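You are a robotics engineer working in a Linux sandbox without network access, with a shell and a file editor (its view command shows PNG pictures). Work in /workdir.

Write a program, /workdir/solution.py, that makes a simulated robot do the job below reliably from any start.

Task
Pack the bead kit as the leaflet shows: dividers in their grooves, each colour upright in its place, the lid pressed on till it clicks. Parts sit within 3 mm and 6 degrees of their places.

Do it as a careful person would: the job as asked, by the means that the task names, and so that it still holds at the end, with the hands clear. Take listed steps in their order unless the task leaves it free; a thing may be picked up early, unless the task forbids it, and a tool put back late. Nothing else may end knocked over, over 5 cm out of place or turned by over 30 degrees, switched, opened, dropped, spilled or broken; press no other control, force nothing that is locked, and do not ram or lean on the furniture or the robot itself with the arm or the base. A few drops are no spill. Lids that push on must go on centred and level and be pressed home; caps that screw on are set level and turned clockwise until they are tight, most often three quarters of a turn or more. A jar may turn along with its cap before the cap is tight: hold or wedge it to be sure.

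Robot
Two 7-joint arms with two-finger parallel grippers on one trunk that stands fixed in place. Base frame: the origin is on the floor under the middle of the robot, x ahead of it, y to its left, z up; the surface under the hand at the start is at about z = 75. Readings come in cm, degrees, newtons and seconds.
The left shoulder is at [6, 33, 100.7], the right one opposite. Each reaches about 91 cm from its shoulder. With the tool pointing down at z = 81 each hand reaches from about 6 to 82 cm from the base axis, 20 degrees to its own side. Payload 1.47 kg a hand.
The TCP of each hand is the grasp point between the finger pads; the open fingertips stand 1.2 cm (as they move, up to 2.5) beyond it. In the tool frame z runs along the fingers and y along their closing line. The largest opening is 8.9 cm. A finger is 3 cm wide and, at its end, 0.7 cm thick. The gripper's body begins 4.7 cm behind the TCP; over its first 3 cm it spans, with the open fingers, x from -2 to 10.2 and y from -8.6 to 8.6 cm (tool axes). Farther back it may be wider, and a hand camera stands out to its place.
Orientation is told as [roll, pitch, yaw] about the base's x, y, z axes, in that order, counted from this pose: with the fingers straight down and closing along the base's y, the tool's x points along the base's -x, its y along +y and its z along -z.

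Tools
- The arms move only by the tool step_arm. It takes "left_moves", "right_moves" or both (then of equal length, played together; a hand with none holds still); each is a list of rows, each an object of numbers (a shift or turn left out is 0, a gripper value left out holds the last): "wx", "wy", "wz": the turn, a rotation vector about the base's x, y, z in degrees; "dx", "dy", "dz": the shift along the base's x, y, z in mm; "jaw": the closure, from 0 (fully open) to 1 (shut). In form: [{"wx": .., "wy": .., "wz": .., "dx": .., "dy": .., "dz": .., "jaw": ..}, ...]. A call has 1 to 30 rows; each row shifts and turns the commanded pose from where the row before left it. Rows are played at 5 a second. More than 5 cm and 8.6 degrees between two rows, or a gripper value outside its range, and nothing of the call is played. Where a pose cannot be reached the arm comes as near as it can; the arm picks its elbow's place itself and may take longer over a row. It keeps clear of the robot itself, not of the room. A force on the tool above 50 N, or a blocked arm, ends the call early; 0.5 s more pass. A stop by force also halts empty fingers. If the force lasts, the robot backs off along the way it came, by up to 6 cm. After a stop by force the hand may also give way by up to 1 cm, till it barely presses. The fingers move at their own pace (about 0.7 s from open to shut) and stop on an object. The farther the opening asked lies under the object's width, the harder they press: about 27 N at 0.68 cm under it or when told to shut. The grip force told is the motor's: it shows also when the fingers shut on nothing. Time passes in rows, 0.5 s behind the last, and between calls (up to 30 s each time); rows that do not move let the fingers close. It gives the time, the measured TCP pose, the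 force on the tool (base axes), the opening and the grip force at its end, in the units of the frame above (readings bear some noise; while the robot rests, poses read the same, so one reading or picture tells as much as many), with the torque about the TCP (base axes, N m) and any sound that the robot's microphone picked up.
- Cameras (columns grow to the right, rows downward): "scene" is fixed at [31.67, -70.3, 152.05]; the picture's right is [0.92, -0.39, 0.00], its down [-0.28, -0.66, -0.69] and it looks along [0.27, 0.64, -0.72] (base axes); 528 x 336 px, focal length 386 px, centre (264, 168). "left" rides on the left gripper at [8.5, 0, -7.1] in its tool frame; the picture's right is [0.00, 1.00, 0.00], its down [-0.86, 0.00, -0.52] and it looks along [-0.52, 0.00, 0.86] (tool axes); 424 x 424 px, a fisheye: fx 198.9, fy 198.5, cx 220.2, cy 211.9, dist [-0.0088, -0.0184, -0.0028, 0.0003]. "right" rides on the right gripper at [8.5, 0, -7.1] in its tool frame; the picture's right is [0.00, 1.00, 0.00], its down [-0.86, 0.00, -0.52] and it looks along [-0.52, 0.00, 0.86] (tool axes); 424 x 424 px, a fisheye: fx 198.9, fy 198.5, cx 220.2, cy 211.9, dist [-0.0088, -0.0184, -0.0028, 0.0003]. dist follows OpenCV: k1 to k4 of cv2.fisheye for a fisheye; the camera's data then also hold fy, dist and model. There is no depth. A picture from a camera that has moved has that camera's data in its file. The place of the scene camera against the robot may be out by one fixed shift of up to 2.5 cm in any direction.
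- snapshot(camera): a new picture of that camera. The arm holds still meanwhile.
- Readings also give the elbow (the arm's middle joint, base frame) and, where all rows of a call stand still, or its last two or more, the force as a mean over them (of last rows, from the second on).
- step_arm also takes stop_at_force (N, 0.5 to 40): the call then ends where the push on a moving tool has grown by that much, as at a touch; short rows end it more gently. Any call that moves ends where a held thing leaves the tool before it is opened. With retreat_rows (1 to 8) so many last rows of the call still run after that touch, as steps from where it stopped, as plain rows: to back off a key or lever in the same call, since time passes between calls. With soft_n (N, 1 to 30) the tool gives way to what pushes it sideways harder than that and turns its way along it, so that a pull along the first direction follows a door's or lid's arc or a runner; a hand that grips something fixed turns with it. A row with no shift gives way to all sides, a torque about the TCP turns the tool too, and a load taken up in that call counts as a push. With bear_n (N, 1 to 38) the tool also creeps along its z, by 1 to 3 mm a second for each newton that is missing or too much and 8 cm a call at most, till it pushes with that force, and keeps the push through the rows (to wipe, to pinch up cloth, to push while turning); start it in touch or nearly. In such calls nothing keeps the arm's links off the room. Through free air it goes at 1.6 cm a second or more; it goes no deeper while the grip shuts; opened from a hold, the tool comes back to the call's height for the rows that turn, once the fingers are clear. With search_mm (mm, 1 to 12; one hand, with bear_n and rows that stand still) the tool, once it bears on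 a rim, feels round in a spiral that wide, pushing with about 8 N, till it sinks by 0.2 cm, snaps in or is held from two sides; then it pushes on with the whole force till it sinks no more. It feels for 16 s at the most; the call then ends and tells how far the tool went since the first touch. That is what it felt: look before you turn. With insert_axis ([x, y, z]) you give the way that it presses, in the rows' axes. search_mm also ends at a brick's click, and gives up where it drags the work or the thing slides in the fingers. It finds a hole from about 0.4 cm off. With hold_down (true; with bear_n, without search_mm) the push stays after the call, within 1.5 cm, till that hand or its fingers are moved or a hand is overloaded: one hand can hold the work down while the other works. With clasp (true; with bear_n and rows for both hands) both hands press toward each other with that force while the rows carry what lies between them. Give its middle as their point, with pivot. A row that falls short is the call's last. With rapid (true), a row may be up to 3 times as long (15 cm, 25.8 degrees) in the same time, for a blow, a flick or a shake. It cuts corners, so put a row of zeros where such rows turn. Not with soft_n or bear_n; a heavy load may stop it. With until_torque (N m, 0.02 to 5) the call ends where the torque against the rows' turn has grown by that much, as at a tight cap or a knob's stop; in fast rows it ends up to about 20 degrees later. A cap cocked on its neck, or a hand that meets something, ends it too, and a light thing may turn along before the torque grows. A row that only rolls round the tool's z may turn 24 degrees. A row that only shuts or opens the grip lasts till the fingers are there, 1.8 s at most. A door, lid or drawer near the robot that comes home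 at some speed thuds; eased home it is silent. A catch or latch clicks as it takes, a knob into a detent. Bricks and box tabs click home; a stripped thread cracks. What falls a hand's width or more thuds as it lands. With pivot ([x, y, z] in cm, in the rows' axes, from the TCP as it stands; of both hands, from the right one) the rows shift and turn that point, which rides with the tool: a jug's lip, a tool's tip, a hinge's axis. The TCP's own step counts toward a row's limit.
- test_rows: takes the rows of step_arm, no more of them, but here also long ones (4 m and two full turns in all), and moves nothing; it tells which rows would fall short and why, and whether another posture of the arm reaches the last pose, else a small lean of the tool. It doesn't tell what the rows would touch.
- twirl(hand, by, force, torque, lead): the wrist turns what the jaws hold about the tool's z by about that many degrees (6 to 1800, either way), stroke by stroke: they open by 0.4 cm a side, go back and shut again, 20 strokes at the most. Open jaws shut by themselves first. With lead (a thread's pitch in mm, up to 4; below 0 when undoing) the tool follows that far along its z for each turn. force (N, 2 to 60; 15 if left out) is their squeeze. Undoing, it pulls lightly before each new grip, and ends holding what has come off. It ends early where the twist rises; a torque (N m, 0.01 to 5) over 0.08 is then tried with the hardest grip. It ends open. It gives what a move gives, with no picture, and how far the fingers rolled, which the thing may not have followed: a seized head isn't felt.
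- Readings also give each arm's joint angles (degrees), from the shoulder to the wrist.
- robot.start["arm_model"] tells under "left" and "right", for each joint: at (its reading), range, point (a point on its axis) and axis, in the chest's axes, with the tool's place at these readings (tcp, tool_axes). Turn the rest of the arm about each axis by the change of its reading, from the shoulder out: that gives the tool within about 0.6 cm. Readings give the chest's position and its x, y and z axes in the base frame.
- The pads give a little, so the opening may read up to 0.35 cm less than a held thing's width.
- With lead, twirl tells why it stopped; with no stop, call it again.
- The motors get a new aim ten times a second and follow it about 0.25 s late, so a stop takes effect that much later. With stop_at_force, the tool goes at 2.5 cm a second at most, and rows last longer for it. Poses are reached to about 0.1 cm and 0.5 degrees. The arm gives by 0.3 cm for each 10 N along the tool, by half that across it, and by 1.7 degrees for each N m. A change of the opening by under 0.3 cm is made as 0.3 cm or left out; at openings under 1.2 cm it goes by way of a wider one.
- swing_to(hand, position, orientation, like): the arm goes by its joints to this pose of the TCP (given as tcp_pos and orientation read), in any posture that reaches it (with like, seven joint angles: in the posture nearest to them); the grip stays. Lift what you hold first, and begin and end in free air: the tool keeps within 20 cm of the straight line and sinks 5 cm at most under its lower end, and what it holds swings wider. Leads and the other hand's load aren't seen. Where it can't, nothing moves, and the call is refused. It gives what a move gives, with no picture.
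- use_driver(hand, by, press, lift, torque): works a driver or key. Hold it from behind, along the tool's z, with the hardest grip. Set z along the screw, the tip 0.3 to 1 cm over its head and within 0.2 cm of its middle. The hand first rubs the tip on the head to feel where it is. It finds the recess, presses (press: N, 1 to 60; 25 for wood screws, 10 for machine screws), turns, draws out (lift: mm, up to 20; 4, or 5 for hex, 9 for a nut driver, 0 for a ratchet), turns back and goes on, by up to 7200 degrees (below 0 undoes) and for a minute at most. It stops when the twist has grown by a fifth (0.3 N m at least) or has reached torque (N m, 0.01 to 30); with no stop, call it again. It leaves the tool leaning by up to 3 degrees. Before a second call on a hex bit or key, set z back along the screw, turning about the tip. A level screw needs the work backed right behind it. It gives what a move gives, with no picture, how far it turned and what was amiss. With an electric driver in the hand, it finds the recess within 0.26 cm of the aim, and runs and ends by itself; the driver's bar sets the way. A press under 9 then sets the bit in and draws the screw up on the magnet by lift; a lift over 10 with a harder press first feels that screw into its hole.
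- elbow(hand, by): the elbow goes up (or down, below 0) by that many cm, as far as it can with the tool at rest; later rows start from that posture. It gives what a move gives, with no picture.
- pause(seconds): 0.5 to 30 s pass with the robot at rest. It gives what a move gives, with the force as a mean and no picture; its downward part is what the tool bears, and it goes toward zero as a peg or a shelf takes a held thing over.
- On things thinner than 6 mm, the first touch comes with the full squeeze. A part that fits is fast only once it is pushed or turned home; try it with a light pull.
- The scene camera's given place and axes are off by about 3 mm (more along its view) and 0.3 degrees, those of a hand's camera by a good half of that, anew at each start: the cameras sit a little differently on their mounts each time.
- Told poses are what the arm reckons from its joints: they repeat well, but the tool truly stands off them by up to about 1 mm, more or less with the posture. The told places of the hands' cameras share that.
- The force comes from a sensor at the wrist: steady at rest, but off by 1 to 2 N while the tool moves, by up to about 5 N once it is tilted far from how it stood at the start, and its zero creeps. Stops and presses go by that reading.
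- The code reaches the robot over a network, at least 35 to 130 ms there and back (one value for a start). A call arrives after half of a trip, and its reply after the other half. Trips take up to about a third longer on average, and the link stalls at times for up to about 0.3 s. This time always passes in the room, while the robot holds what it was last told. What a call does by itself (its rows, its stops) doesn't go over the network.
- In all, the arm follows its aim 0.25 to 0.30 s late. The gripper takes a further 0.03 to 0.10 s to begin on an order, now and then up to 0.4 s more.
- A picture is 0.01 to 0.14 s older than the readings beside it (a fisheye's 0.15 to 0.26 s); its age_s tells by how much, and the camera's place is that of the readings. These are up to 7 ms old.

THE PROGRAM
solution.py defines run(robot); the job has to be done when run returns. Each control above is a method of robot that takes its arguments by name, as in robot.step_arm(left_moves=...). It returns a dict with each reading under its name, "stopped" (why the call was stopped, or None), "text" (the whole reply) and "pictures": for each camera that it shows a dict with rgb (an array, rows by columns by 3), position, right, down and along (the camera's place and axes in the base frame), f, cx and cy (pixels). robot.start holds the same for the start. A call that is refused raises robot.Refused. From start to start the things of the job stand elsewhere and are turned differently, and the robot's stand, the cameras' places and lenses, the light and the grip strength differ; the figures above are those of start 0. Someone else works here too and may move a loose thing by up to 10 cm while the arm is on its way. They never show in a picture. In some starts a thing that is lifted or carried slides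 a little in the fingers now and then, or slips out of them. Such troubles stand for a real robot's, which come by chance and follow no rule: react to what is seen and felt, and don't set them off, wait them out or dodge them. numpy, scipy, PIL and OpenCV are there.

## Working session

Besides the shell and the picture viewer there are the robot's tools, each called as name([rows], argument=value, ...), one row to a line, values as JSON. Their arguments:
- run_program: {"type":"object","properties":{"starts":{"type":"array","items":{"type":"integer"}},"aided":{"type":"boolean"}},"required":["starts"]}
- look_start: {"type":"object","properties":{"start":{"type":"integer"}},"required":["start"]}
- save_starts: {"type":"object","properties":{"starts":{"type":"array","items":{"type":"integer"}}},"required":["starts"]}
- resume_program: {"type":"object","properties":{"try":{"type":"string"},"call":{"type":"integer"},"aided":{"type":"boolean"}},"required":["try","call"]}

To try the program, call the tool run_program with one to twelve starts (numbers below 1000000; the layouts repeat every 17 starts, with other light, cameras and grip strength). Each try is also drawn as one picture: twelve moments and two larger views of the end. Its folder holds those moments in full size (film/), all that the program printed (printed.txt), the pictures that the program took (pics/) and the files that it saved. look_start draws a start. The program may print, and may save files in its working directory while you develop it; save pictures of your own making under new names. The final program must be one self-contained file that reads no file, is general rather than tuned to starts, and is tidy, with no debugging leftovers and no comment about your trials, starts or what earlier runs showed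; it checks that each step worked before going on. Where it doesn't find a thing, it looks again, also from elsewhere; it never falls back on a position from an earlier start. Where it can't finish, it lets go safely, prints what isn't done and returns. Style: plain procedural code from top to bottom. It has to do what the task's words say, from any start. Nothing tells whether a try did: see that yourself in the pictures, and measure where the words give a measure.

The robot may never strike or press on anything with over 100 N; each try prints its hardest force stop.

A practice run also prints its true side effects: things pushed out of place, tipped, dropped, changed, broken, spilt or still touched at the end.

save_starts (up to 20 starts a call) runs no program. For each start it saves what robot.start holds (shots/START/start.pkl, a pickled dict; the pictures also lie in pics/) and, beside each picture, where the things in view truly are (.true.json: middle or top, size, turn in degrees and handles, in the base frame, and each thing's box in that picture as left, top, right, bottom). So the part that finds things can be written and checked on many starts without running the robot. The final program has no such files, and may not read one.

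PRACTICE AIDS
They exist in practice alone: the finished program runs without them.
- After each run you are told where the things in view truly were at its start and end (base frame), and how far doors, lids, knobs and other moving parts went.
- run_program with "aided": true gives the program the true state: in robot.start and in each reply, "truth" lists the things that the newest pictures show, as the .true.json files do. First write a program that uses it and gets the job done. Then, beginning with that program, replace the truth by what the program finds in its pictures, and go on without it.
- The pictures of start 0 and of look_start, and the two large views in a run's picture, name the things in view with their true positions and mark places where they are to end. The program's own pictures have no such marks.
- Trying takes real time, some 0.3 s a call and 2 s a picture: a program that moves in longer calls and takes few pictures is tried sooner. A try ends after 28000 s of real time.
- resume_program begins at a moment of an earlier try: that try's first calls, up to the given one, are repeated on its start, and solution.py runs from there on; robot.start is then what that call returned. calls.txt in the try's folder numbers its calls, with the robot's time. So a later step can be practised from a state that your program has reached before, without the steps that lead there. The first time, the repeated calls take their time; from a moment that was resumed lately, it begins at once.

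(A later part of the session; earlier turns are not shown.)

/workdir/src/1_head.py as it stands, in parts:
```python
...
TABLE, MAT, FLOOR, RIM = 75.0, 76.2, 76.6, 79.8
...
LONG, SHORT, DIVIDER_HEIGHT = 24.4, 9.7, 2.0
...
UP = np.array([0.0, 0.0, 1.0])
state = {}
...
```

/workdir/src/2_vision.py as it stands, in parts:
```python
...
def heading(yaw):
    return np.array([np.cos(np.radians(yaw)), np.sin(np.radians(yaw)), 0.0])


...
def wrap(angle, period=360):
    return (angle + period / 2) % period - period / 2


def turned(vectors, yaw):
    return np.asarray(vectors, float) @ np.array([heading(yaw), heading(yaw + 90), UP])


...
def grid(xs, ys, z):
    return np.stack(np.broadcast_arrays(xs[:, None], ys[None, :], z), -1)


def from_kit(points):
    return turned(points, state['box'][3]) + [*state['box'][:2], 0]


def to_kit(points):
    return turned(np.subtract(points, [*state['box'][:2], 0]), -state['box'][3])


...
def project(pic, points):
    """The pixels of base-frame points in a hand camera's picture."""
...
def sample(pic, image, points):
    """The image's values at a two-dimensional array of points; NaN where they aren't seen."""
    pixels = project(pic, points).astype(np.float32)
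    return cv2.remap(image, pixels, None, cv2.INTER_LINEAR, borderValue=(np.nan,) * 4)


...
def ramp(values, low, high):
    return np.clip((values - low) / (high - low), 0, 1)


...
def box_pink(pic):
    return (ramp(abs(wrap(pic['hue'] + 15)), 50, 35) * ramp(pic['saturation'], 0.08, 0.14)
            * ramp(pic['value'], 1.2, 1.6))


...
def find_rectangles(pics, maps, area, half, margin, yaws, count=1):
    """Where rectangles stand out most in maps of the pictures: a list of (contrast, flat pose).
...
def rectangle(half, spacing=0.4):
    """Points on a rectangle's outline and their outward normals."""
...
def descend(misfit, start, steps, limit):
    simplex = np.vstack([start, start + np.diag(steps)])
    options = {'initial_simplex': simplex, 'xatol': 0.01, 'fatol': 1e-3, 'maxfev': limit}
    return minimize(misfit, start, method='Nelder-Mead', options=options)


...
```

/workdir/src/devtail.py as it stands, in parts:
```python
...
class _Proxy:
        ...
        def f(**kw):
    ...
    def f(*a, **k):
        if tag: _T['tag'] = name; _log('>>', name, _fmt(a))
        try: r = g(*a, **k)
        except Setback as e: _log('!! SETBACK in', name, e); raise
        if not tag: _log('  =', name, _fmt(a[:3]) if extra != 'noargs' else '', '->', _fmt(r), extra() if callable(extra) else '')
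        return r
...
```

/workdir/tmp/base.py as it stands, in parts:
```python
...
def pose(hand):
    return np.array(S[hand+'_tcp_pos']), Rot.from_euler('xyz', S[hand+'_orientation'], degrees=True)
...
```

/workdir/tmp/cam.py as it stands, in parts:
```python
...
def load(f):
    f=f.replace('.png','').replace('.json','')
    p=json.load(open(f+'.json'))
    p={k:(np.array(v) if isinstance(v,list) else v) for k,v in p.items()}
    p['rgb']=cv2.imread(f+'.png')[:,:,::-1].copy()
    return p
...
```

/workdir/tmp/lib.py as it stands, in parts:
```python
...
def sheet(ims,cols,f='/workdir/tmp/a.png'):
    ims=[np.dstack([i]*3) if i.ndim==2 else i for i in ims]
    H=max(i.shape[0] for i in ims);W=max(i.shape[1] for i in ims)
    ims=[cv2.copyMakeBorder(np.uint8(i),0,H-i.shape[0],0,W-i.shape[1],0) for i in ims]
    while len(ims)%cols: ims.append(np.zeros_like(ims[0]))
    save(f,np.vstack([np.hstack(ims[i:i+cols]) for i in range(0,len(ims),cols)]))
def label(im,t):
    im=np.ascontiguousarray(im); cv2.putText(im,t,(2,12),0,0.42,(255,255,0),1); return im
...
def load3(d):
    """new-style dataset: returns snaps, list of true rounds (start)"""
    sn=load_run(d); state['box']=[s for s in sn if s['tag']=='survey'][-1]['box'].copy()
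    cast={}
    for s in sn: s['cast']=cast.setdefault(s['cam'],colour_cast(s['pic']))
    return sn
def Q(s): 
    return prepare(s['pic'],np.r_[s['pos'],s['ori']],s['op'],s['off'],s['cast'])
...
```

```bash
cd /workdir
cd tmp; cat ds.py show.py | head -40; python - <<'X'
exec(open('lib.py').read())
import glob
ims=[]
for d in sorted(glob.glob('/workdir/runs/031_*')):
    sn=load3(d)
    for i,s in enumerate(sn):
        if s['tag']!='close': continue
        p=Q(s); tcp=np.array(s['pos'])
        T=[t for t in s['truth'] if 'divider' in t['name']]
        print(d[-2:],i,end=' | ')
X
```

```text
import pickle, glob, numpy as np
def load_run(d): 
    sn=pickle.load(open(d+'/snaps.pkl','rb'))
    for i,s in enumerate(sn): s['id']='%s#%d'%(d.split('/')[-1],i)
    return sn
RUNS=sorted(glob.glob('/workdir/runs/00[67]_start*'))
import sys; sys.path.insert(0,'/workdir/tmp')
from ds import *; from cam import *
# usage: show.py run out scale cols idx...
sn=load_run('/workdir/runs/'+sys.argv[1]); sc=float(sys.argv[3]); cols=int(sys.argv[4])
ims=[]
for i in sys.argv[5:]:
    s=sn[int(i)]; im=cv2.resize(s['pic']['rgb'],None,fx=sc,fy=sc,interpolation=cv2.INTER_CUBIC)
    cv2.putText(im,'%s %s %s'%(i,s['tag'],s['cam']),(2,14),0,0.5,(255,255,0),1); ims.append(im)
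H=max(i.shape[0] for i in ims);W=max(i.shape[1] for i in ims)
ims=[cv2.copyMakeBorder(i,0,H-i.shape[0],0,W-i.shape[1],0) for i in ims]
while len(ims)%cols: ims.append(np.zeros_like(ims[0]))
save(sys.argv[2],np.vstack([np.hstack(ims[i:i+cols]) for i in range(0,len(ims),cols)]))
34 25 | 34 26 | 34 27 | 34 28 | 34 29 | 34 30 | 34 31 | 34 32 | 34 33 | 34 39 | 34 40 | 34 41 | 34 47 | 34 48 | 34 49 | 34 50 | 34 51 | 35 25 | 35 26 | 35 27 | 35 28 | 35 29 | 35 30 | 35 31 | 35 32 | 35 33 | 35 39 | 35 40 | 35 41 | 35 47 | 35 48 | 35 49 | 35 55 | 35 56 | 36 25 | 36 26 | 36 27 | 36 28 | 36 29 | 36 30 | 36 31 | 36 32 | 36 33 | 36 39 | 36 40 | 36 41 | 36 47 | 36 48 | 36 49 | 37 25 | 37 26 | 37 27 | 37 28 | 37 29 | 37 30 | 37 31 | 37 32 | 37 33 | 37 39 | 37 40 | 37 41 | 37 47 | 37 48 | 37 49 | 37 55 | 37 56 | 38 25 | 38 26 | 38 27 | 38 28 | 38 29 | 38 30 | 38 31 | 38 32 | 38 33 | 38 39 | 38 40 | 38 41 | 38 42 | 38 43 | 38 49 | 38 50 | 38 51 | 38 57 | 38 58 | 38 59 | 38 60 | 39 25 | 39 26 | 39 27 | 39 28 | 39 29 | 39 30 | 39 31 | 39 32 | 39 33 | 39 39 | 39 40 | 39 41 | 39 47 | 39 48 | 39 49 | 39 55 | 39 56 | 40 23 | 40 24 | 40 25 | 40 26 | 40 27 | 40 28 | 40 29 | 40 30 | 40 31 | 40 32 | 41 25 | 41 26 | 41 27 | 41 28 | 41 29 | 41 30 | 41 31 | 41 32 | 41 33 | 41 39 | 41 40 | 41 41 | 41 47 | 41 48 | 41 49 | 41 55 | 41 56 | 42 25 | 42 26 | 42 27 | 42 28 | 42 29 | 42 30 | 42 31 | 42 32 | 42 33 | 42 39 | 42 40 | 42 41 | 42 42 | 42 43 | 42 49 | 42 50 | 42 51 | 42 57 | 42 58 | 47 25 | 47 26 | 47 27 | 47 28 | 47 29 | 47 30 | 47 31 | 47 32 | 47 33 | 47 39 | 47 40 | 47 41 | 47 47 | 47 48 | 47 49 | 47 55 | 47 56 | 48 23 | 48 24 | 48 25 | 48 26 | 48 27 | 48 28 | 48 29 | 48 30 | 49 25 | 49 26 | 49 27 | 49 28 | 49 29 | 49 30 | 49 31 | 49 32 | 49 33 | 49 39 | 49 40 | 49 41 | 49 47 | 49 48 | 49 49 | 49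 55 | 49 56 | 
```

```bash
cd /workdir/tmp; cat > plates.py <<'X'
exec(open('/workdir/tmp/lib.py').read())
import glob
def cases():
    """(run, truth, survey snaps, two close snaps, all true dividers)"""
    out=[]
    for d in sorted(glob.glob('/workdir/runs/031_*')):
        sn=load3(d); i=0
        surveys=[k for k in range(len(sn)-5) if all(s['tag']=='survey' for s in sn[k:k+5]) and sn[k+5]['tag']=='close']
        for k in surveys:
            j=k+5; T={tuple(t['centre']):t for s in sn[k:k+7] for t in s['truth'] if 'divider' in t['name']}
            while j+1<len(sn) and sn[j]['tag']=='close' and sn[j+1]['tag']=='close':
                state['box']=sn[j]['box']
                mid=(np.array(sn[j]['pos'])+sn[j+1]['pos'])/2
                t=min(T.values(),key=lambda t:np.linalg.norm((np.array(t['centre'])+4*heading(t['yaw'])-mid)[:2]))
                K=to_kit(t['centre']); racked=t['tilt']==0 and abs(K[0]-3)<.25 and abs(wrap(K[1]-18.5,4))<.4 and K[2]<77.3
                if not racked: out.append(dict(run=d[-2:],t=t,survey=sn[k:k+5],close=sn[j:j+2],all=list(T.values()),box=sn[j]['box'],i=j))
                j+=2
    return out
if __name__=='__main__':
    C=cases(); ims=[]
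    for n,c in enumerate(C):
        state['box']=c['box']; t=c['t']; print(n,c['run'],to_kit(t['centre']).round(1),t['yaw'],t['tilt'],t['foot_top_z'])
        if t['tilt']==0 and n%4: continue
        for s in c['close']:
            p=Q(s); u,v=project(p,np.array(t['centre'])).round().astype(int)
            im=cv2.copyMakeBorder(s['pic']['rgb'],100,100,100,100,0)[v+100-75:v+100+75,u+100-60:u+100+60]
            ims.append(label(cv2.resize(im,None,fx=1.25,fy=1.25,interpolation=cv2.INTER_CUBIC),'%d t%d z%.1f'%(n,t['tilt'],t['centre'][2])))
    sheet(ims,10)
    pickle.dump(C,open('/workdir/tmp/plates.pkl','wb'))
X
python plates.py | paste - - 
```

```text
0 34 [ 2.1 17.5 77.2] 0.0 0 [76.2, 78.2]	1 34 [ 2.1 17.5 77.2] 0.0 0 [76.2, 78.2]
2 34 [ 1.9 16.8 77.2] 0.0 0 [76.2, 78.2]	3 35 [ 2.5 17.1 77.2] 0.0 0 [76.2, 78.2]
4 35 [ 0.6  2.7 78.6] -25.0 81 [76.6, 80.6]	5 35 [ 2.7 20.3 77.2] 0.0 0 [76.2, 78.2]
6 35 [ 0.2 -0.7 79.7] 0.0 13 [77.6, 81.8]	7 36 [ 0.   9.3 79.1] -10.0 111 [78.3, 79.8]
8 36 [ 2.4 18.9 77.9] 0.0 0 [76.9, 78.9]	9 36 [ 1.9 16.5 77.2] 0.0 0 [76.2, 78.2]
10 37 [ 2.8 17.6 77.9] 0.0 0 [76.9, 78.9]	11 37 [-3.   2.1 76.7] -80.0 90 [76.6, 76.8]
12 37 [ 1.7 13.3 77.2] 0.0 0 [76.2, 78.2]	13 37 [ 2.8 29.1 77.2] 0.0 0 [76.2, 78.2]
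14 38 [-0.   8.1 79.7] -2.0 13 [77.6, 81.7]	15 38 [ 2.6  7.7 76.7] -75.0 90 [76.6, 76.8]
16 38 [-3.5  2.2 76.7] -85.0 90 [76.6, 76.8]	17 38 [-0.2  9.2 78.7] -14.0 94 [77.3, 80.2]
18 38 [-0.4  9.2 78.6] -15.0 92 [76.6, 80.7]	19 38 [ 0.  -0.2 79.7] 2.0 19 [77.2, 82.2]
20 39 [-3.   6.4 76.7] -85.0 90 [76.6, 76.8]	21 39 [ 1.9 15.3 77.2] 0.0 0 [76.2, 78.2]
22 39 [ 0.1  9.3 79.6] -8.0 11 [77.8, 81.5]	23 39 [ 0.1  0.4 79.7] 2.0 13 [77.6, 81.7]
24 40 [ 6.9  0.  77.2] -90.0 0 [76.2, 78.2]	25 41 [ 2.8 16.3 76.3] 0.0 90 [76.2, 76.4]
26 41 [ 2.2 17.7 77.9] 0.0 0 [76.9, 78.9]	27 41 [-0.4 10.1 78.6] 0.0 90 [76.6, 80.6]
28 41 [ 0.1 -0.1 79.7] 0.0 13 [77.6, 81.7]	29 42 [ 0.9  5.7 78.4] -39.0 76 [76.6, 80.3]
30 42 [-2.3  7.3 76.7] 74.0 90 [76.6, 76.8]	31 42 [ 2.8  7.4 76.7] -75.0 90 [76.6, 76.8]
32 42 [ 1.7 12.7 78.1] 0.0 0 [77.1, 79.1]	33 42 [ 2.3 20.5 77.2] 0.0 0 [76.2, 78.2]
34 47 [ 2.8 16.4 76.3] 0.0 90 [76.2, 76.4]	35 47 [ 2.3 18.1 77.9] 0.0 0 [76.9, 78.9]
36 47 [ 0.1  4.6 78.6] 0.0 0 [77.6, 79.6]	37 47 [ 2.6 25.2 77.2] 0.0 0 [76.2, 78.2]
38 49 [ 1.7 13.6 77.2] 0.0 0 [76.2, 78.2]	39 49 [ 2.5 19.2 77.2] 0.0 0 [76.2, 78.2]
40 49 [-3.1  1.2 76.7] -80.0 90 [76.6, 76.8]	41 49 [ 2.5 25.  76.8] 0.0 64 [76.2, 77.3]
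```

View /workdir/tmp/a.png

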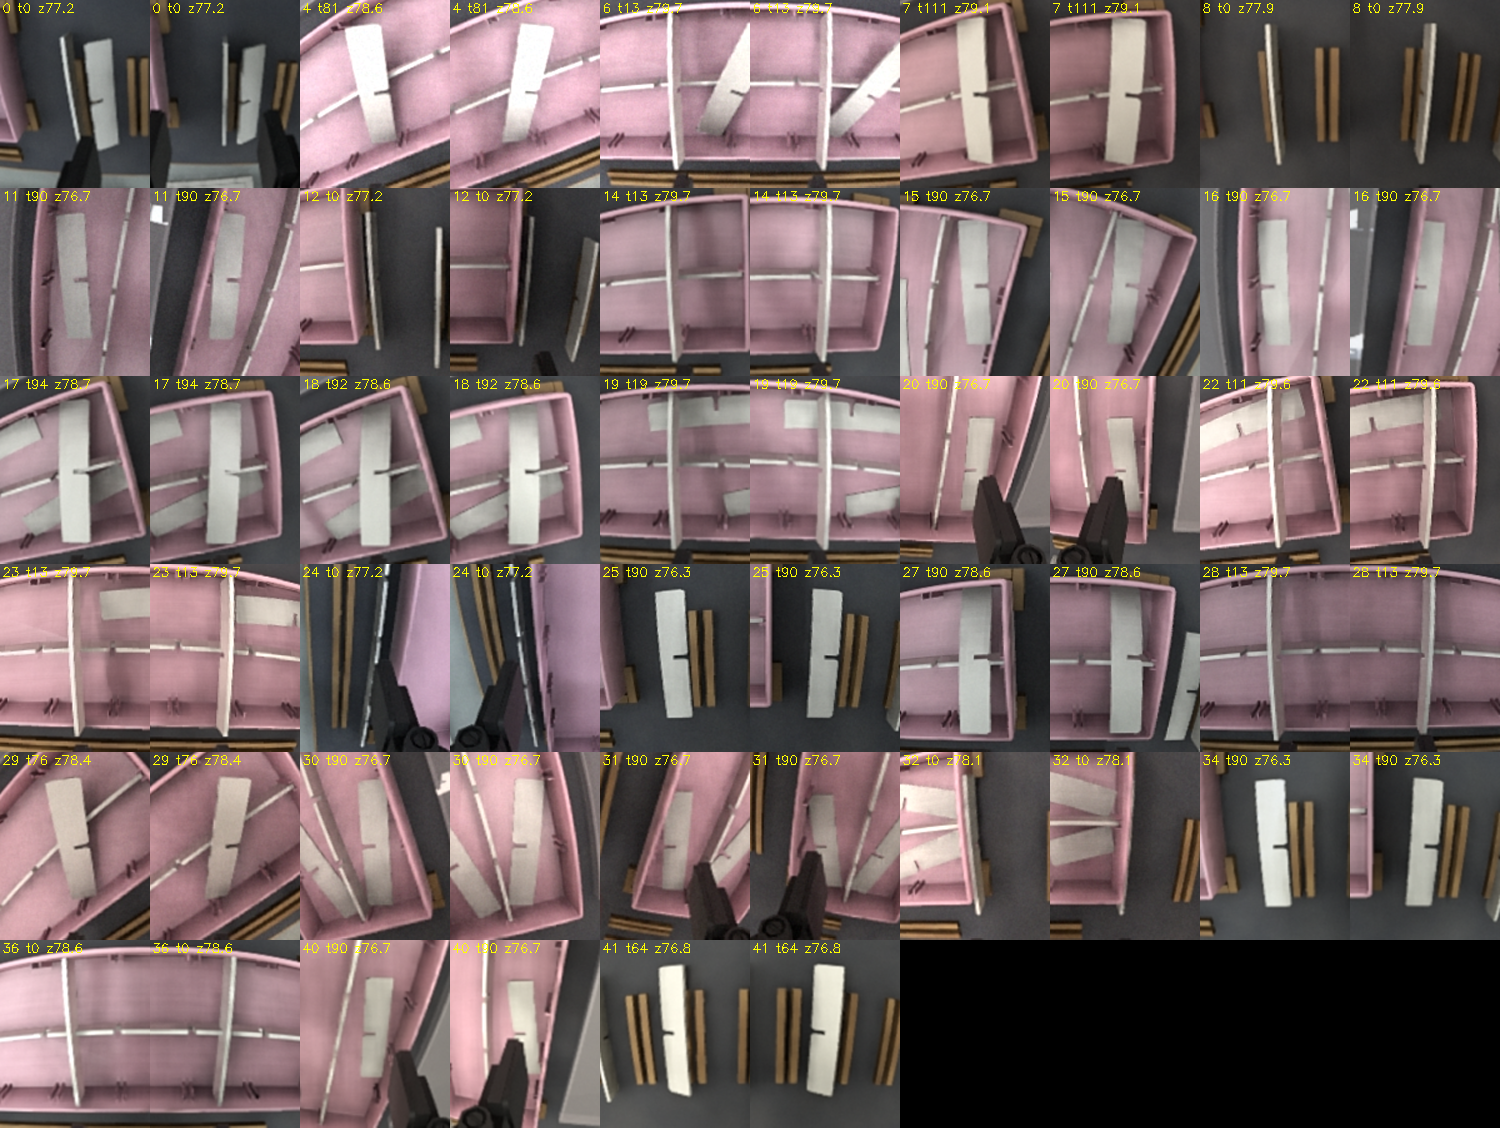

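```bash
cd /workdir/tmp; cat > pl_vision.py <<'X'
def frame(angles):
    """The axes of a frame turned by [roll, pitch, yaw], as rows."""
    return Rotation.from_euler('xyz', angles, degrees=True).as_matrix().T


def divider_white(pic):
    return ramp(pic['white'], 1.1, 2.4) * (1 - box_pink(pic))


def strip_contrast(pics, maps, pose, half, gap):
    """By how much a strip at a pose [x, y, z, roll, pitch, yaw] is brighter than its borders."""
    points, normals = rectangle(half, half[0] / 10)
    inner = points - normals * np.minimum(gap, half[1])
    places = pose[:3] + np.array([inner, points + gap * normals]) @ frame(pose[3:])
    values = np.array([sample(pic, image, places) for pic, image in zip(pics, maps)])
    steps = values[:, 0] - values[:, 1]
    sides = [steps[:, normals @ way > 0.5] for way in np.r_[np.eye(3)[:2], -np.eye(3)[:2]]]
    sides = np.array([np.nansum(side) / (np.isfinite(side).sum() + side.shape[1] / 2) for side in sides])
    return sides @ [0.1, 0.25, 0.1, 0.25] + 0.3 * sides[1::2].min()


def fit_stray(pics, pose, length):
    """A divider near a pose: (contrast, whether it lies, the pose of its upper face or edge)."""
    maps = [cv2.GaussianBlur(divider_white(pic), (3, 3), 0.7) for pic in pics]
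    scale, fits = np.array([1, 1, 1, 30, 10, 10]), []
    for lying, slope in product((False, True), (0, 18, -18)):
        half, x = (length / 2, DIVIDER_HEIGHT / 2 if lying else 0.1), np.r_[pose[:3], 0, slope, pose[5]] / scale
        for gap in (0.7, 0.25):
            fit = descend(lambda x: -strip_contrast(pics, maps, x * scale * [1, 1, 1, lying, 1, 1], half, gap),
                          x, [gap] * 6, 200)
            x = fit.x
        fits.append((-fit.fun, lying, x * scale * [1, 1, 1, lying, 1, 1]))
    return max(fits, key=lambda fit: fit[0])


def find_strays(pics, length):
    maps = [divider_white(pic) for pic in pics]
    found = []
    for z in (MAT + 0.4, MAT + 2.2, RIM + 0.8):
        area = from_kit(grid(np.arange(-9, 14, 0.25), np.arange(-20, 36, 0.25), z))
        found += find_rectangles(pics, maps, area, (0.5, length / 2), 1.6, np.arange(-90, 90, 10), 8)
    return sorted(found, key=lambda f: -f[0])
X
cat > t50.py <<'X'
exec(open('/workdir/tmp/lib.py').read()); exec(open('/workdir/tmp/pl_vision.py').read())
import time
from multiprocessing import Pool
C=pickle.load(open('/workdir/tmp/plates.pkl','rb'))
def one(n):
    c=C[n]; state['box']=c['box']; t=c['t']; L=t['size'][0]; rng=np.random.default_rng(n)
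    pics=[Q(s) for s in c['close']]
    top=np.array(t['centre'])+(t['tilt']<30)*UP
    t0=time.time()
    q,lying,p=fit_stray(pics,np.r_[top+rng.normal(0,.35,3),0,0,t['yaw']+rng.normal(0,4)],L)
    cen=p[:3]-frame(p[3:])[2]*(0.1 if lying else 1.0)
    A=frame(p[3:]); span=abs(A[0,2])*L/2+(abs(A[1,2]) if lying else abs(A[2,2]))
    return '%2d t%3d q%.2f lying %d err %s yaw %5.1f roll %5.1f pitch %5.1f  zspan %.1f/%.1f  %.1fs'%(n,t['tilt'],q,lying,(cen-t['centre']).round(2),wrap(p[5]-t['yaw'],180),p[3],p[4],2*span,np.diff(t['foot_top_z'])[0],time.time()-t0)
if __name__=='__main__':
    cv2.setNumThreads(1)
    with Pool(4) as P_: print('\n'.join(P_.map(one,range(len(C)))))
X
nproc; python t50.py
```

```text
2
 0 t  0 q0.66 lying 0 err [-0.06 -0.06  0.08] yaw   0.0 roll   0.0 pitch   0.6  zspan 2.1/2.0  2.0s
 1 t  0 q0.66 lying 1 err [ 0.68  2.1  -0.2 ] yaw   0.3 roll -28.2 pitch  -0.3  zspan 1.0/2.0  1.8s
 2 t  0 q0.21 lying 1 err [-0.35  0.4  -0.48] yaw  -5.2 roll  34.4 pitch  19.3  zspan 4.3/2.0  1.6s
 3 t  0 q0.73 lying 0 err [-0.04  0.07  0.01] yaw  -0.0 roll   0.0 pitch   0.4  zspan 2.1/2.0  1.8s
 4 t 81 q0.66 lying 1 err [-0.33  0.03  0.15] yaw  -0.7 roll -10.1 pitch  21.7  zspan 3.9/4.0  1.7s
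 5 t  0 q0.70 lying 0 err [-0.04  0.1  -0.01] yaw  -0.1 roll   0.0 pitch   0.5  zspan 2.1/2.0  2.0s
 6 t 13 q0.30 lying 0 err [ 0.65  0.21 -0.92] yaw   3.9 roll   0.0 pitch   4.0  zspan 2.7/4.2  1.8s
 7 t111 q0.78 lying 1 err [-0.16  0.03  0.01] yaw   0.4 roll  12.3 pitch  -6.4  zspan 1.5/1.5  2.0s
 8 t  0 q0.67 lying 0 err [ 0.07  0.02 -0.07] yaw  -0.2 roll  -0.0 pitch   0.1  zspan 2.0/2.0  2.0s
 9 t  0 q0.73 lying 0 err [-0.    0.04  0.06] yaw  -0.5 roll  -0.0 pitch   0.1  zspan 2.0/2.0  2.0s
10 t  0 q0.69 lying 0 err [ 0.02 -0.07  0.02] yaw  -0.3 roll  -0.0 pitch   0.4  zspan 2.1/2.0  1.9s
11 t 90 q0.70 lying 1 err [-0.01  0.13  0.25] yaw  -1.1 roll  -0.4 pitch   3.3  zspan 0.6/0.2  1.9s
12 t  0 q0.57 lying 0 err [-0.02 -0.09 -0.06] yaw  -0.4 roll   0.0 pitch   0.4  zspan 2.1/2.0  1.6s
13 t  0 q0.69 lying 0 err [ 0.04 -0.08  0.04] yaw  -0.1 roll   0.0 pitch   0.6  zspan 2.1/2.0  1.9s
14 t 13 q0.66 lying 0 err [ 0.27 -0.14  0.16] yaw   0.1 roll   0.0 pitch -11.9  zspan 4.0/4.1  1.9s
15 t 90 q0.69 lying 1 err [ 0.07 -0.37  0.11] yaw  -1.5 roll   1.1 pitch   2.8  zspan 0.5/0.2  1.9s
16 t 90 q0.63 lying 1 err [ 0.07 -0.37  0.21] yaw  -2.0 roll -16.0 pitch   2.7  zspan 1.0/0.2  1.9s
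17 t 94 q0.60 lying 1 err [ 0.41 -0.22  0.39] yaw  -0.2 roll   1.2 pitch -12.3  zspan 2.1/2.9  2.0s
18 t 92 q0.56 lying 1 err [ 0.77 -0.28  0.51] yaw  -0.1 roll  -0.0 pitch -19.2  zspan 3.2/4.1  2.1s
19 t 19 q0.56 lying 0 err [ 0.32 -0.11  0.11] yaw   0.1 roll   0.0 pitch -17.4  zspan 4.8/5.0  1.8s
20 t 90 q0.41 lying 1 err [ 0.05 -0.29  0.21] yaw  -0.1 roll  10.2 pitch  -2.5  zspan 0.8/0.2  1.9s
21 t  0 q0.76 lying 0 err [-0.26  0.04  0.07] yaw  -0.0 roll   0.0 pitch   1.0  zspan 2.2/2.0  1.9s
22 t 11 q0.55 lying 0 err [-0.23  0.08  0.08] yaw   0.4 roll   0.0 pitch -10.6  zspan 3.8/3.7  1.8s
23 t 13 q0.60 lying 0 err [-0.07  0.01 -0.03] yaw   0.1 roll   0.0 pitch -13.1  zspan 4.1/4.1  1.8s
24 t  0 q0.55 lying 0 err [ 0.12 -0.06 -0.08] yaw  -0.7 roll   0.0 pitch  -0.1  zspan 2.0/2.0  1.9s
25 t 90 q0.78 lying 1 err [-0.05 -0.11  0.41] yaw  -0.1 roll   2.6 pitch   3.6  zspan 0.7/0.2  1.9s
26 t  0 q0.47 lying 1 err [ 0.44 -1.11 -0.13] yaw  -5.2 roll   9.5 pitch  13.5  zspan 2.6/2.0  1.8s
27 t 90 q0.65 lying 1 err [0.02 0.01 0.27] yaw  -0.2 roll   3.5 pitch -15.4  zspan 2.7/4.0  1.9s
28 t 13 q0.67 lying 0 err [-0.04  0.03  0.08] yaw  -0.4 roll   0.0 pitch -12.5  zspan 4.0/4.1  1.8s
29 t 76 q0.61 lying 1 err [-0.2   0.03  0.27] yaw   0.6 roll -17.8 pitch  19.7  zspan 3.9/3.7  1.8s
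30 t 90 q0.66 lying 1 err [-0.09 -0.2   0.11] yaw   0.7 roll   6.7 pitch  -0.5  zspan 0.3/0.2  1.9s
31 t 90 q0.41 lying 1 err [-0.06 -0.06  0.13] yaw  -1.5 roll  17.9 pitch  -2.1  zspan 1.0/0.2  1.7s
32 t  0 q0.43 lying 0 err [-0.09 -0.03  0.11] yaw  -0.1 roll  -0.0 pitch   1.6  zspan 2.3/2.0  1.8s
33 t  0 q0.71 lying 0 err [-0.11 -0.06  0.02] yaw   0.2 roll   0.0 pitch   0.7  zspan 2.1/2.0  1.8s
34 t 90 q0.76 lying 1 err [ 0.02 -0.15  0.28] yaw  -0.5 roll  -0.6 pitch   2.7  zspan 0.5/0.2  1.9s
35 t  0 q0.43 lying 0 err [ 0.   -0.08  0.07] yaw   0.4 roll   0.0 pitch   1.6  zspan 2.3/2.0  1.9s
36 t  0 q0.66 lying 0 err [-0.1  -0.14  0.03] yaw  -0.5 roll   0.0 pitch   0.7  zspan 2.1/2.0  1.3s
37 t  0 q0.70 lying 0 err [ 0.06 -0.16  0.01] yaw   0.3 roll   0.0 pitch   0.3  zspan 2.1/2.0  0.9s
38 t  0 q0.67 lying 0 err [-0.05 -0.03  0.02] yaw  -0.4 roll   0.0 pitch   0.7  zspan 2.1/2.0  0.9s
39 t  0 q0.72 lying 0 err [-0.08  0.02  0.02] yaw   0.3 roll   0.0 pitch   0.9  zspan 2.1/2.0  0.9s
40 t 90 q0.52 lying 1 err [ 0.08 -0.17  0.06] yaw  -0.7 roll   1.6 pitch   0.2  zspan 0.1/0.2  0.9s
41 t 64 q0.77 lying 1 err [-0.01  0.01  0.2 ] yaw  -0.1 roll  18.7 pitch   1.6  zspan 0.9/1.1  1.0s
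```

```bash
cd /workdir/tmp; cat > pl_vision.py <<'X'
def frame(angles):
    """The axes of a frame turned by [roll, pitch, yaw], as rows."""
    return Rotation.from_euler('xyz', angles, degrees=True).as_matrix().T


def divider_white(pic):
    white = ramp(pic['white'], 1.1, 3.0) * (1 - box_pink(pic))
    return cv2.GaussianBlur(white, (3, 3), 0.7)


def strip_contrast(pics, maps, pose, outline, gap):
    """By how much a strip at a pose [x, y, z, roll, pitch, yaw] is brighter than its borders."""
    points, normals = outline
    inner = points - normals * min(gap, points[:, 1].max())
    places = pose[:3] + np.array([inner, points + gap * normals]) @ frame(pose[3:])
    steps = np.array([np.subtract(*sample(pic, image, places)) for pic, image in zip(pics, maps)])
    steps = np.nansum(steps, 0) / (np.isfinite(steps).sum(0) + 0.5)
    sides = [steps[normals[:, 1] == side].mean() for side in (1, -1, 0)]
    return np.mean(sides) * 0.7 + min(sides[:2]) * 0.3


def fit_stray(pics, pose, length):
    """A divider near a pose: (contrast, whether it lies, the pose of its upper face or edge)."""
    maps, fits = [divider_white(pic) for pic in pics], []
    for lying, slope in product((False, True), (0, 18, -18)):
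        outline = rectangle((length / 2, DIVIDER_HEIGHT / 2 + 0.05 if lying else 0.1), length / 16)
        scale = np.array([1, 1, 1, 30 * lying + 1e-3, 100 / length, 100 / length])
        x = np.r_[pose[:3], 0, slope * SHORT / length, pose[5]] / scale
        for gap in (0.7, 0.4, 0.2):
            fit = descend(lambda x: -strip_contrast(pics, maps, x * scale, outline, gap), x, [gap] * 6, 150)
            x = fit.x
        fits.append((-fit.fun, lying, x * scale))
    return max(fits, key=lambda fit: fit[0])


def find_strays(pics, length):
    maps = [divider_white(pic) for pic in pics]
    found = []
    for z in (MAT + 0.4, MAT + 2.2, RIM + 0.8):
        area = from_kit(grid(np.arange(-9, 14, 0.25), np.arange(-20, 36, 0.25), z))
        found += find_rectangles(pics, maps, area, (length / 2, 0.4), 1.6, np.arange(-90, 90, 10), 6)
    return sorted(found, key=lambda f: -f[0])
X
sed -i 's/Pool(4)/Pool(2)/' t50.py; python t50.py | cut -c1-100
cat > t51.py <<'X'
exec(open('/workdir/tmp/lib.py').read()); exec(open('/workdir/tmp/pl_vision.py').read())
C=pickle.load(open('/workdir/tmp/plates.pkl','rb'))
for n in range(len(C)):
    c=C[n]; state['box']=c['box']; t=c['t']; L=t['size'][0]
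    pics=[Q(s) for s in c['survey']]
    F=find_strays(pics,L); out=[]
    for q,p in F[:10]:
        def dist(u):
            d=turned(p[:3]-u['centre'],-u['yaw']); return abs(d[1])+max(abs(d[0])-u['size'][0]/2+L/2,0)/2+abs(wrap(p[3]-u['yaw'],180))/20
        u=min(c['all'],key=dist); tag='*' if u is t or u==t else 'L' if 'long' in u['name'] else 's'
        out.append('%s%.2f'%(tag if dist(u)<2 else '?(%d,%d)'%tuple(to_kit(p[:3])[:2]),q))
    print(n,t['tilt'],' '.join(out))
X
python t51.py
```

```text
 0 t  0 q0.51 lying 0 err [-0.03 -0.06  0.04] yaw  -0.0 roll   0.0 pitch   0.4  zspan 2.1/2.0  0.3s
 1 t  0 q0.54 lying 0 err [-0.35 -0.66  0.12] yaw  -0.1 roll   0.0 pitch   0.9  zspan 2.1/2.0  0.3s
 2 t  0 q0.36 lying 0 err [-1.41  0.04 -0.7 ] yaw  -1.2 roll  -0.0 pitch  20.7  zspan 5.3/2.0  0.4s
 3 t  0 q0.64 lying 0 err [-0.06  0.07  0.04] yaw  -0.0 roll  -0.0 pitch   0.6  zspan 2.1/2.0  0.3s
 4 t 81 q0.51 lying 1 err [-0.25 -0.01  0.04] yaw  -0.8 roll  -6.8 pitch  21.1  zspan 3.7/4.0  0.4s
 5 t  0 q0.63 lying 0 err [-0.07  0.09  0.02] yaw  -0.1 roll   0.0 pitch   0.6  zspan 2.1/2.0  0.4s
 6 t 13 q0.25 lying 0 err [ 0.51  0.28 -1.25] yaw   4.8 roll   0.0 pitch   7.1  zspan 3.2/4.2  0.3s
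 7 t111 q0.75 lying 1 err [ 0.02 -0.02  0.08] yaw   0.3 roll  19.4 pitch  -2.1  zspan 1.0/1.5  0.4s
 8 t  0 q0.64 lying 0 err [ 0.05  0.02 -0.03] yaw  -0.1 roll   0.0 pitch  -0.2  zspan 2.0/2.0  0.4s
 9 t  0 q0.67 lying 0 err [-0.02  0.04  0.06] yaw  -0.5 roll  -0.0 pitch   0.6  zspan 2.1/2.0  0.3s
10 t  0 q0.64 lying 0 err [ 0.   -0.07  0.03] yaw  -0.3 roll   0.0 pitch   0.4  zspan 2.1/2.0  0.3s
11 t 90 q0.48 lying 1 err [-0.01  0.18  0.13] yaw  -0.7 roll  -8.8 pitch   0.9  zspan 0.5/0.2  0.3s
12 t  0 q0.45 lying 0 err [-0.03 -0.09 -0.03] yaw  -0.4 roll   0.0 pitch   0.2  zspan 2.0/2.0  0.4s
13 t  0 q0.64 lying 0 err [ 0.04 -0.08  0.04] yaw  -0.2 roll  -0.0 pitch   0.3  zspan 2.0/2.0  0.3s
14 t 13 q0.57 lying 0 err [ 0.2  -0.15  0.13] yaw   0.1 roll   0.0 pitch -12.6  zspan 4.1/4.1  0.4s
15 t 90 q0.50 lying 1 err [ 0.02 -0.25  0.07] yaw  -1.1 roll   0.7 pitch   0.4  zspan 0.1/0.2  0.3s
16 t 90 q0.41 lying 1 err [ 0.04 -0.24  0.21] yaw  -2.0 roll -20.3 pitch   0.8  zspan 0.8/0.2  0.4s
17 t 94 q0.49 lying 1 err [ 0.52 -0.24  0.22] yaw  -0.3 roll   2.0 pitch -13.0  zspan 2.2/2.9  0.4s
18 t 92 q0.43 lying 1 err [ 0.57 -0.21  0.27] yaw  -0.1 roll  -3.6 pitch -22.1  zspan 3.8/4.1  0.4s
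19 t 19 q0.47 lying 0 err [ 0.2  -0.11  0.08] yaw   0.2 roll   0.0 pitch -18.1  zspan 4.9/5.0  0.3s
20 t 90 q0.24 lying 1 err [ 0.04 -0.23  0.18] yaw  -0.2 roll  13.0 pitch  -2.0  zspan 0.8/0.2  0.3s
21 t  0 q0.69 lying 0 err [-0.25  0.04  0.06] yaw  -0.1 roll   0.0 pitch   0.5  zspan 2.1/2.0  0.3s
22 t 11 q0.49 lying 0 err [-0.15  0.07  0.1 ] yaw   0.3 roll   0.0 pitch -10.6  zspan 3.8/3.7  0.3s
23 t 13 q0.55 lying 0 err [-0.05  0.02  0.03] yaw   0.0 roll   0.0 pitch -12.2  zspan 4.0/4.1  0.4s
24 t  0 q0.38 lying 0 err [ 0.11  0.02 -0.05] yaw  -0.7 roll   0.0 pitch  -0.4  zspan 2.2/2.0  0.3s
25 t 90 q0.74 lying 1 err [-0.18 -0.12  0.18] yaw   0.2 roll   3.7 pitch   0.1  zspan 0.1/0.2  0.4s
26 t  0 q0.44 lying 0 err [-0.09 -0.07  0.07] yaw   0.4 roll   0.0 pitch   0.5  zspan 2.1/2.0  0.4s
27 t 90 q0.56 lying 1 err [-0.2  -0.03  0.14] yaw   0.1 roll  -1.3 pitch -25.6  zspan 4.2/4.0  0.4s
28 t 13 q0.60 lying 0 err [-0.03  0.02  0.09] yaw  -0.5 roll   0.0 pitch -11.8  zspan 3.9/4.1  0.3s
29 t 76 q0.47 lying 1 err [-0.14 -0.03  0.15] yaw   0.0 roll -16.1 pitch  19.0  zspan 3.7/3.7  0.3s
30 t 90 q0.54 lying 1 err [-0.04 -0.07  0.08] yaw   0.3 roll   9.1 pitch   1.0  zspan 0.5/0.2  0.3s
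31 t 90 q0.24 lying 1 err [-0.04 -0.09  0.06] yaw  -1.2 roll  22.4 pitch  -1.8  zspan 1.1/0.2  0.3s
32 t  0 q0.32 lying 0 err [-0.1  -0.03  0.1 ] yaw  -0.2 roll   0.0 pitch   2.0  zspan 2.3/2.0  0.4s
33 t  0 q0.64 lying 0 err [-0.1  -0.06  0.03] yaw   0.2 roll   0.0 pitch   0.8  zspan 2.1/2.0  0.3s
34 t 90 q0.66 lying 1 err [-0.05 -0.15  0.12] yaw  -0.3 roll   3.0 pitch  -0.1  zspan 0.1/0.2  0.4s
35 t  0 q0.39 lying 1 err [ 0.45 -0.94  0.81] yaw   0.2 roll   3.8 pitch  -0.0  zspan 0.1/2.0  0.4s
36 t  0 q0.52 lying 0 err [-0.06 -0.15  0.02] yaw  -0.6 roll   0.0 pitch   1.0  zspan 2.2/2.0  0.4s
37 t  0 q0.60 lying 0 err [ 0.06 -0.16  0.01] yaw   0.2 roll   0.0 pitch   0.0  zspan 2.0/2.0  0.4s
38 t  0 q0.53 lying 0 err [-0.05 -0.04  0.02] yaw  -0.4 roll   0.0 pitch   0.5  zspan 2.1/2.0  0.4s
39 t  0 q0.63 lying 0 err [-0.09  0.03  0.05] yaw   0.1 roll   0.0 pitch   0.9  zspan 2.2/2.0  0.3s
40 t 90 q0.32 lying 1 err [ 0.09 -0.14  0.06] yaw  -0.9 roll  11.6 pitch   0.5  zspan 0.5/0.2  0.4s
41 t 64 q0.68 lying 1 err [-0.11 -0.    0.13] yaw  -0.1 roll  26.4 pitch   0.0  zspan 0.9/1.1  0.4s
0 0 s0.69 ?(13,-12)0.51 ?(13,6)0.51 ?(13,-2)0.47 s0.47 ?(13,15)0.46 ?(12,-15)0.45 ?(13,-15)0.43 ?(13,16)0.40 ?(13,-5)0.40
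1 0 s0.67 ?(13,-11)0.53 ?(13,6)0.51 ?(13,-2)0.49 s0.46 ?(12,-15)0.46 ?(13,15)0.46 ?(13,-15)0.42 s0.41 ?(13,7)0.41
2 0 s0.67 ?(13,-11)0.53 ?(13,6)0.51 ?(13,-2)0.49 s0.46 ?(12,-15)0.46 ?(13,15)0.46 ?(13,-15)0.42 *0.41 ?(13,7)0.41
3 0 ?(12,-14)0.45 ?(13,21)0.43 ?(13,-3)0.41 ?(13,0)0.39 ?(13,7)0.39 ?(13,-15)0.38 ?(12,21)0.34 ?(12,-15)0.34 ?(13,9)0.34 ?(13,19)0.33
4 81 ?(12,-14)0.44 *0.43 ?(13,21)0.43 ?(13,-3)0.40 ?(0,4)0.40 ?(13,0)0.39 ?(13,11)0.39 ?(13,-15)0.38 ?(0,0)0.35 ?(12,-15)0.34
5 0 ?(12,-14)0.45 s0.44 ?(13,21)0.42 ?(0,4)0.41 ?(13,-3)0.41 ?(13,11)0.39 ?(13,0)0.39 ?(13,-15)0.37 ?(0,0)0.35 ?(12,-15)0.34
6 13 ?(12,-14)0.43 ?(13,21)0.42 s0.41 ?(13,-3)0.40 ?(13,0)0.39 ?(13,11)0.39 ?(0,4)0.38 ?(13,-15)0.37 ?(12,-15)0.34 ?(0,0)0.33
7 111 *0.82 ?(13,-2)0.54 ?(13,-4)0.53 *0.51 ?(13,17)0.47 ?(13,7)0.43 ?(13,4)0.41 L0.40 ?(13,-11)0.40 s0.37
8 0 s0.80 ?(13,-1)0.54 ?(13,-4)0.52 s0.52 ?(13,18)0.46 ?(13,8)0.42 L0.41 ?(13,-11)0.41 ?(13,5)0.41 *0.38
9 0 s0.82 ?(13,-1)0.54 ?(13,-4)0.53 s0.51 ?(13,18)0.46 ?(13,8)0.42 ?(13,5)0.42 ?(13,-11)0.41 L0.41 s0.36
10 0 ?(13,-14)0.49 ?(13,-2)0.47 ?(13,13)0.44 L0.43 ?(13,13)0.42 ?(13,-15)0.41 L0.40 *0.38 ?(13,24)0.36 ?(13,-15)0.36
11 90 *0.62 ?(13,-14)0.48 ?(13,-3)0.47 ?(13,13)0.44 *0.41 ?(13,13)0.41 ?(13,-15)0.39 L0.38 L0.38 ?(13,-15)0.38
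12 0 s0.62 ?(13,-14)0.48 ?(13,-2)0.47 ?(13,13)0.44 s0.42 ?(13,13)0.41 ?(13,-15)0.40 L0.38 L0.37 ?(13,24)0.37
13 0 s0.62 ?(13,-14)0.48 ?(13,-3)0.46 ?(13,13)0.44 ?(13,12)0.41 s0.40 ?(13,-15)0.39 L0.38 L0.37 *0.36
14 13 ?(13,3)0.42 ?(12,-15)0.41 ?(13,13)0.41 ?(13,14)0.40 ?(13,-15)0.39 s0.36 ?(9,35)0.33 s0.33 s0.33 ?(13,24)0.32
15 90 s0.55 *0.53 ?(12,-15)0.41 ?(13,3)0.41 ?(13,13)0.40 ?(13,15)0.39 ?(13,-15)0.38 s0.36 s0.35 ?(13,24)0.33
16 90 *0.55 s0.53 ?(12,-15)0.41 ?(13,3)0.41 ?(13,13)0.40 ?(13,15)0.39 ?(13,-15)0.38 s0.36 *0.35 ?(13,24)0.33
17 94 *0.67 s0.50 *0.48 ?(12,-15)0.41 ?(13,2)0.41 ?(13,12)0.41 ?(13,15)0.40 ?(13,-15)0.39 s0.34 s0.34
18 92 *0.57 *0.44 ?(12,-15)0.41 ?(13,2)0.41 ?(13,12)0.40 ?(13,15)0.40 ?(13,-15)0.39 s0.37 ?(0,7)0.35 ?(9,35)0.33
19 19 s0.57 s0.44 ?(12,-15)0.41 ?(13,2)0.41 ?(13,12)0.40 ?(13,15)0.40 ?(13,-15)0.39 s0.37 ?(0,7)0.35 ?(9,35)0.33
20 90 *0.56 ?(13,-3)0.50 ?(13,8)0.44 ?(13,18)0.40 ?(12,-7)0.39 ?(13,-15)0.38 ?(12,8)0.38 ?(13,-13)0.38 *0.36 s0.35
21 0 s0.63 ?(13,-2)0.51 ?(13,8)0.44 s0.40 ?(13,18)0.40 ?(13,-12)0.39 ?(12,-7)0.39 L0.38 ?(13,7)0.38 ?(13,-15)0.37
22 11 s0.51 ?(13,-3)0.50 ?(13,8)0.44 ?(12,-7)0.40 ?(13,18)0.39 ?(13,6)0.38 ?(13,-12)0.38 ?(13,-15)0.37 L0.37 s0.35
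23 13 ?(13,-3)0.50 s0.49 ?(13,8)0.44 ?(12,-7)0.40 ?(13,18)0.40 ?(13,7)0.38 ?(13,-13)0.38 ?(13,-15)0.37 s0.35 ?(13,18)0.34
24 0 ?(13,-7)0.55 ?(13,-8)0.52 ?(13,16)0.47 ?(-8,0)0.38 ?(13,19)0.37 ?(-8,0)0.33 ?(13,-8)0.33 ?(13,16)0.32 ?(-8,1)0.31 *0.30
25 90 *0.85 *0.48 ?(13,3)0.45 ?(13,-15)0.43 ?(13,13)0.42 ?(13,0)0.41 L0.39 ?(13,10)0.38 s0.37 ?(13,20)0.37
26 0 s0.72 ?(13,0)0.46 ?(13,11)0.43 ?(13,-15)0.43 s0.42 L0.39 ?(13,6)0.39 ?(13,-3)0.37 s0.36 ?(13,21)0.36
27 90 s0.72 *0.62 *0.49 ?(13,0)0.45 ?(13,-15)0.44 s0.43 ?(13,11)0.42 ?(12,1)0.40 L0.39 ?(13,10)0.38
28 13 s0.72 s0.61 s0.50 ?(13,0)0.46 s0.44 ?(13,11)0.43 ?(13,-15)0.43 ?(13,1)0.40 ?(13,11)0.37 ?(13,20)0.36
29 76 *0.49 ?(13,-15)0.49 ?(13,-6)0.46 ?(13,4)0.44 ?(13,-16)0.40 ?(13,8)0.38 ?(13,21)0.37 s0.36 ?(13,-5)0.36 s0.35
30 90 s0.59 *0.57 ?(13,-15)0.50 ?(13,-6)0.47 ?(13,4)0.45 *0.41 ?(13,-16)0.40 ?(13,6)0.38 ?(13,19)0.37 ?(13,-5)0.36
31 90 *0.59 s0.57 ?(13,-15)0.50 ?(13,-6)0.47 ?(13,4)0.45 s0.41 ?(13,-16)0.40 ?(13,6)0.38 ?(13,19)0.37 ?(13,-5)0.36
32 0 s0.57 s0.57 ?(13,-15)0.50 ?(12,-5)0.45 ?(13,4)0.44 ?(13,-15)0.40 s0.39 ?(13,8)0.37 ?(13,20)0.36 ?(13,-5)0.36
33 0 s0.58 s0.58 ?(13,-15)0.49 ?(13,-6)0.46 ?(13,4)0.44 s0.40 ?(13,-16)0.39 ?(13,6)0.37 ?(13,21)0.36 ?(13,-5)0.34
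34 90 *0.83 ?(13,-15)0.47 ?(12,-4)0.46 ?(13,4)0.45 *0.45 ?(13,14)0.39 ?(13,19)0.38 ?(12,5)0.38 L0.36 ?(13,-5)0.34
35 0 s0.72 ?(13,-15)0.46 ?(13,-4)0.46 ?(13,4)0.45 ?(13,14)0.39 ?(13,19)0.39 ?(13,5)0.39 L0.36 s0.35 ?(13,-5)0.35
36 0 s0.72 ?(13,-4)0.47 ?(13,-15)0.47 ?(13,4)0.44 ?(13,14)0.39 ?(13,6)0.38 ?(13,19)0.38 s0.35 ?(13,-5)0.35 L0.34
37 0 s0.72 ?(13,-15)0.46 ?(13,-4)0.46 ?(13,4)0.44 ?(13,14)0.38 ?(13,19)0.38 ?(13,5)0.38 L0.35 ?(13,-5)0.35 s0.33
38 0 ?(13,0)0.46 ?(13,-10)0.42 ?(13,-9)0.41 L0.41 ?(13,7)0.40 L0.38 ?(13,-15)0.37 ?(13,19)0.37 ?(13,9)0.36 ?(13,-2)0.36
39 0 ?(13,0)0.46 ?(13,-10)0.42 ?(13,-9)0.41 ?(13,6)0.40 L0.38 ?(13,19)0.37 ?(13,-15)0.37 ?(13,9)0.36 ?(13,-2)0.36 L0.35
40 90 *0.65 ?(13,0)0.47 *0.43 ?(13,-10)0.42 ?(13,-9)0.42 L0.41 ?(13,6)0.40 ?(13,19)0.37 ?(13,-15)0.37 ?(13,9)0.37
41 64 *0.80 s0.62 *0.60 ?(13,0)0.46 ?(13,-10)0.41 s0.41 ?(13,-9)0.40 ?(13,6)0.39 L0.37 ?(13,19)0.36
```

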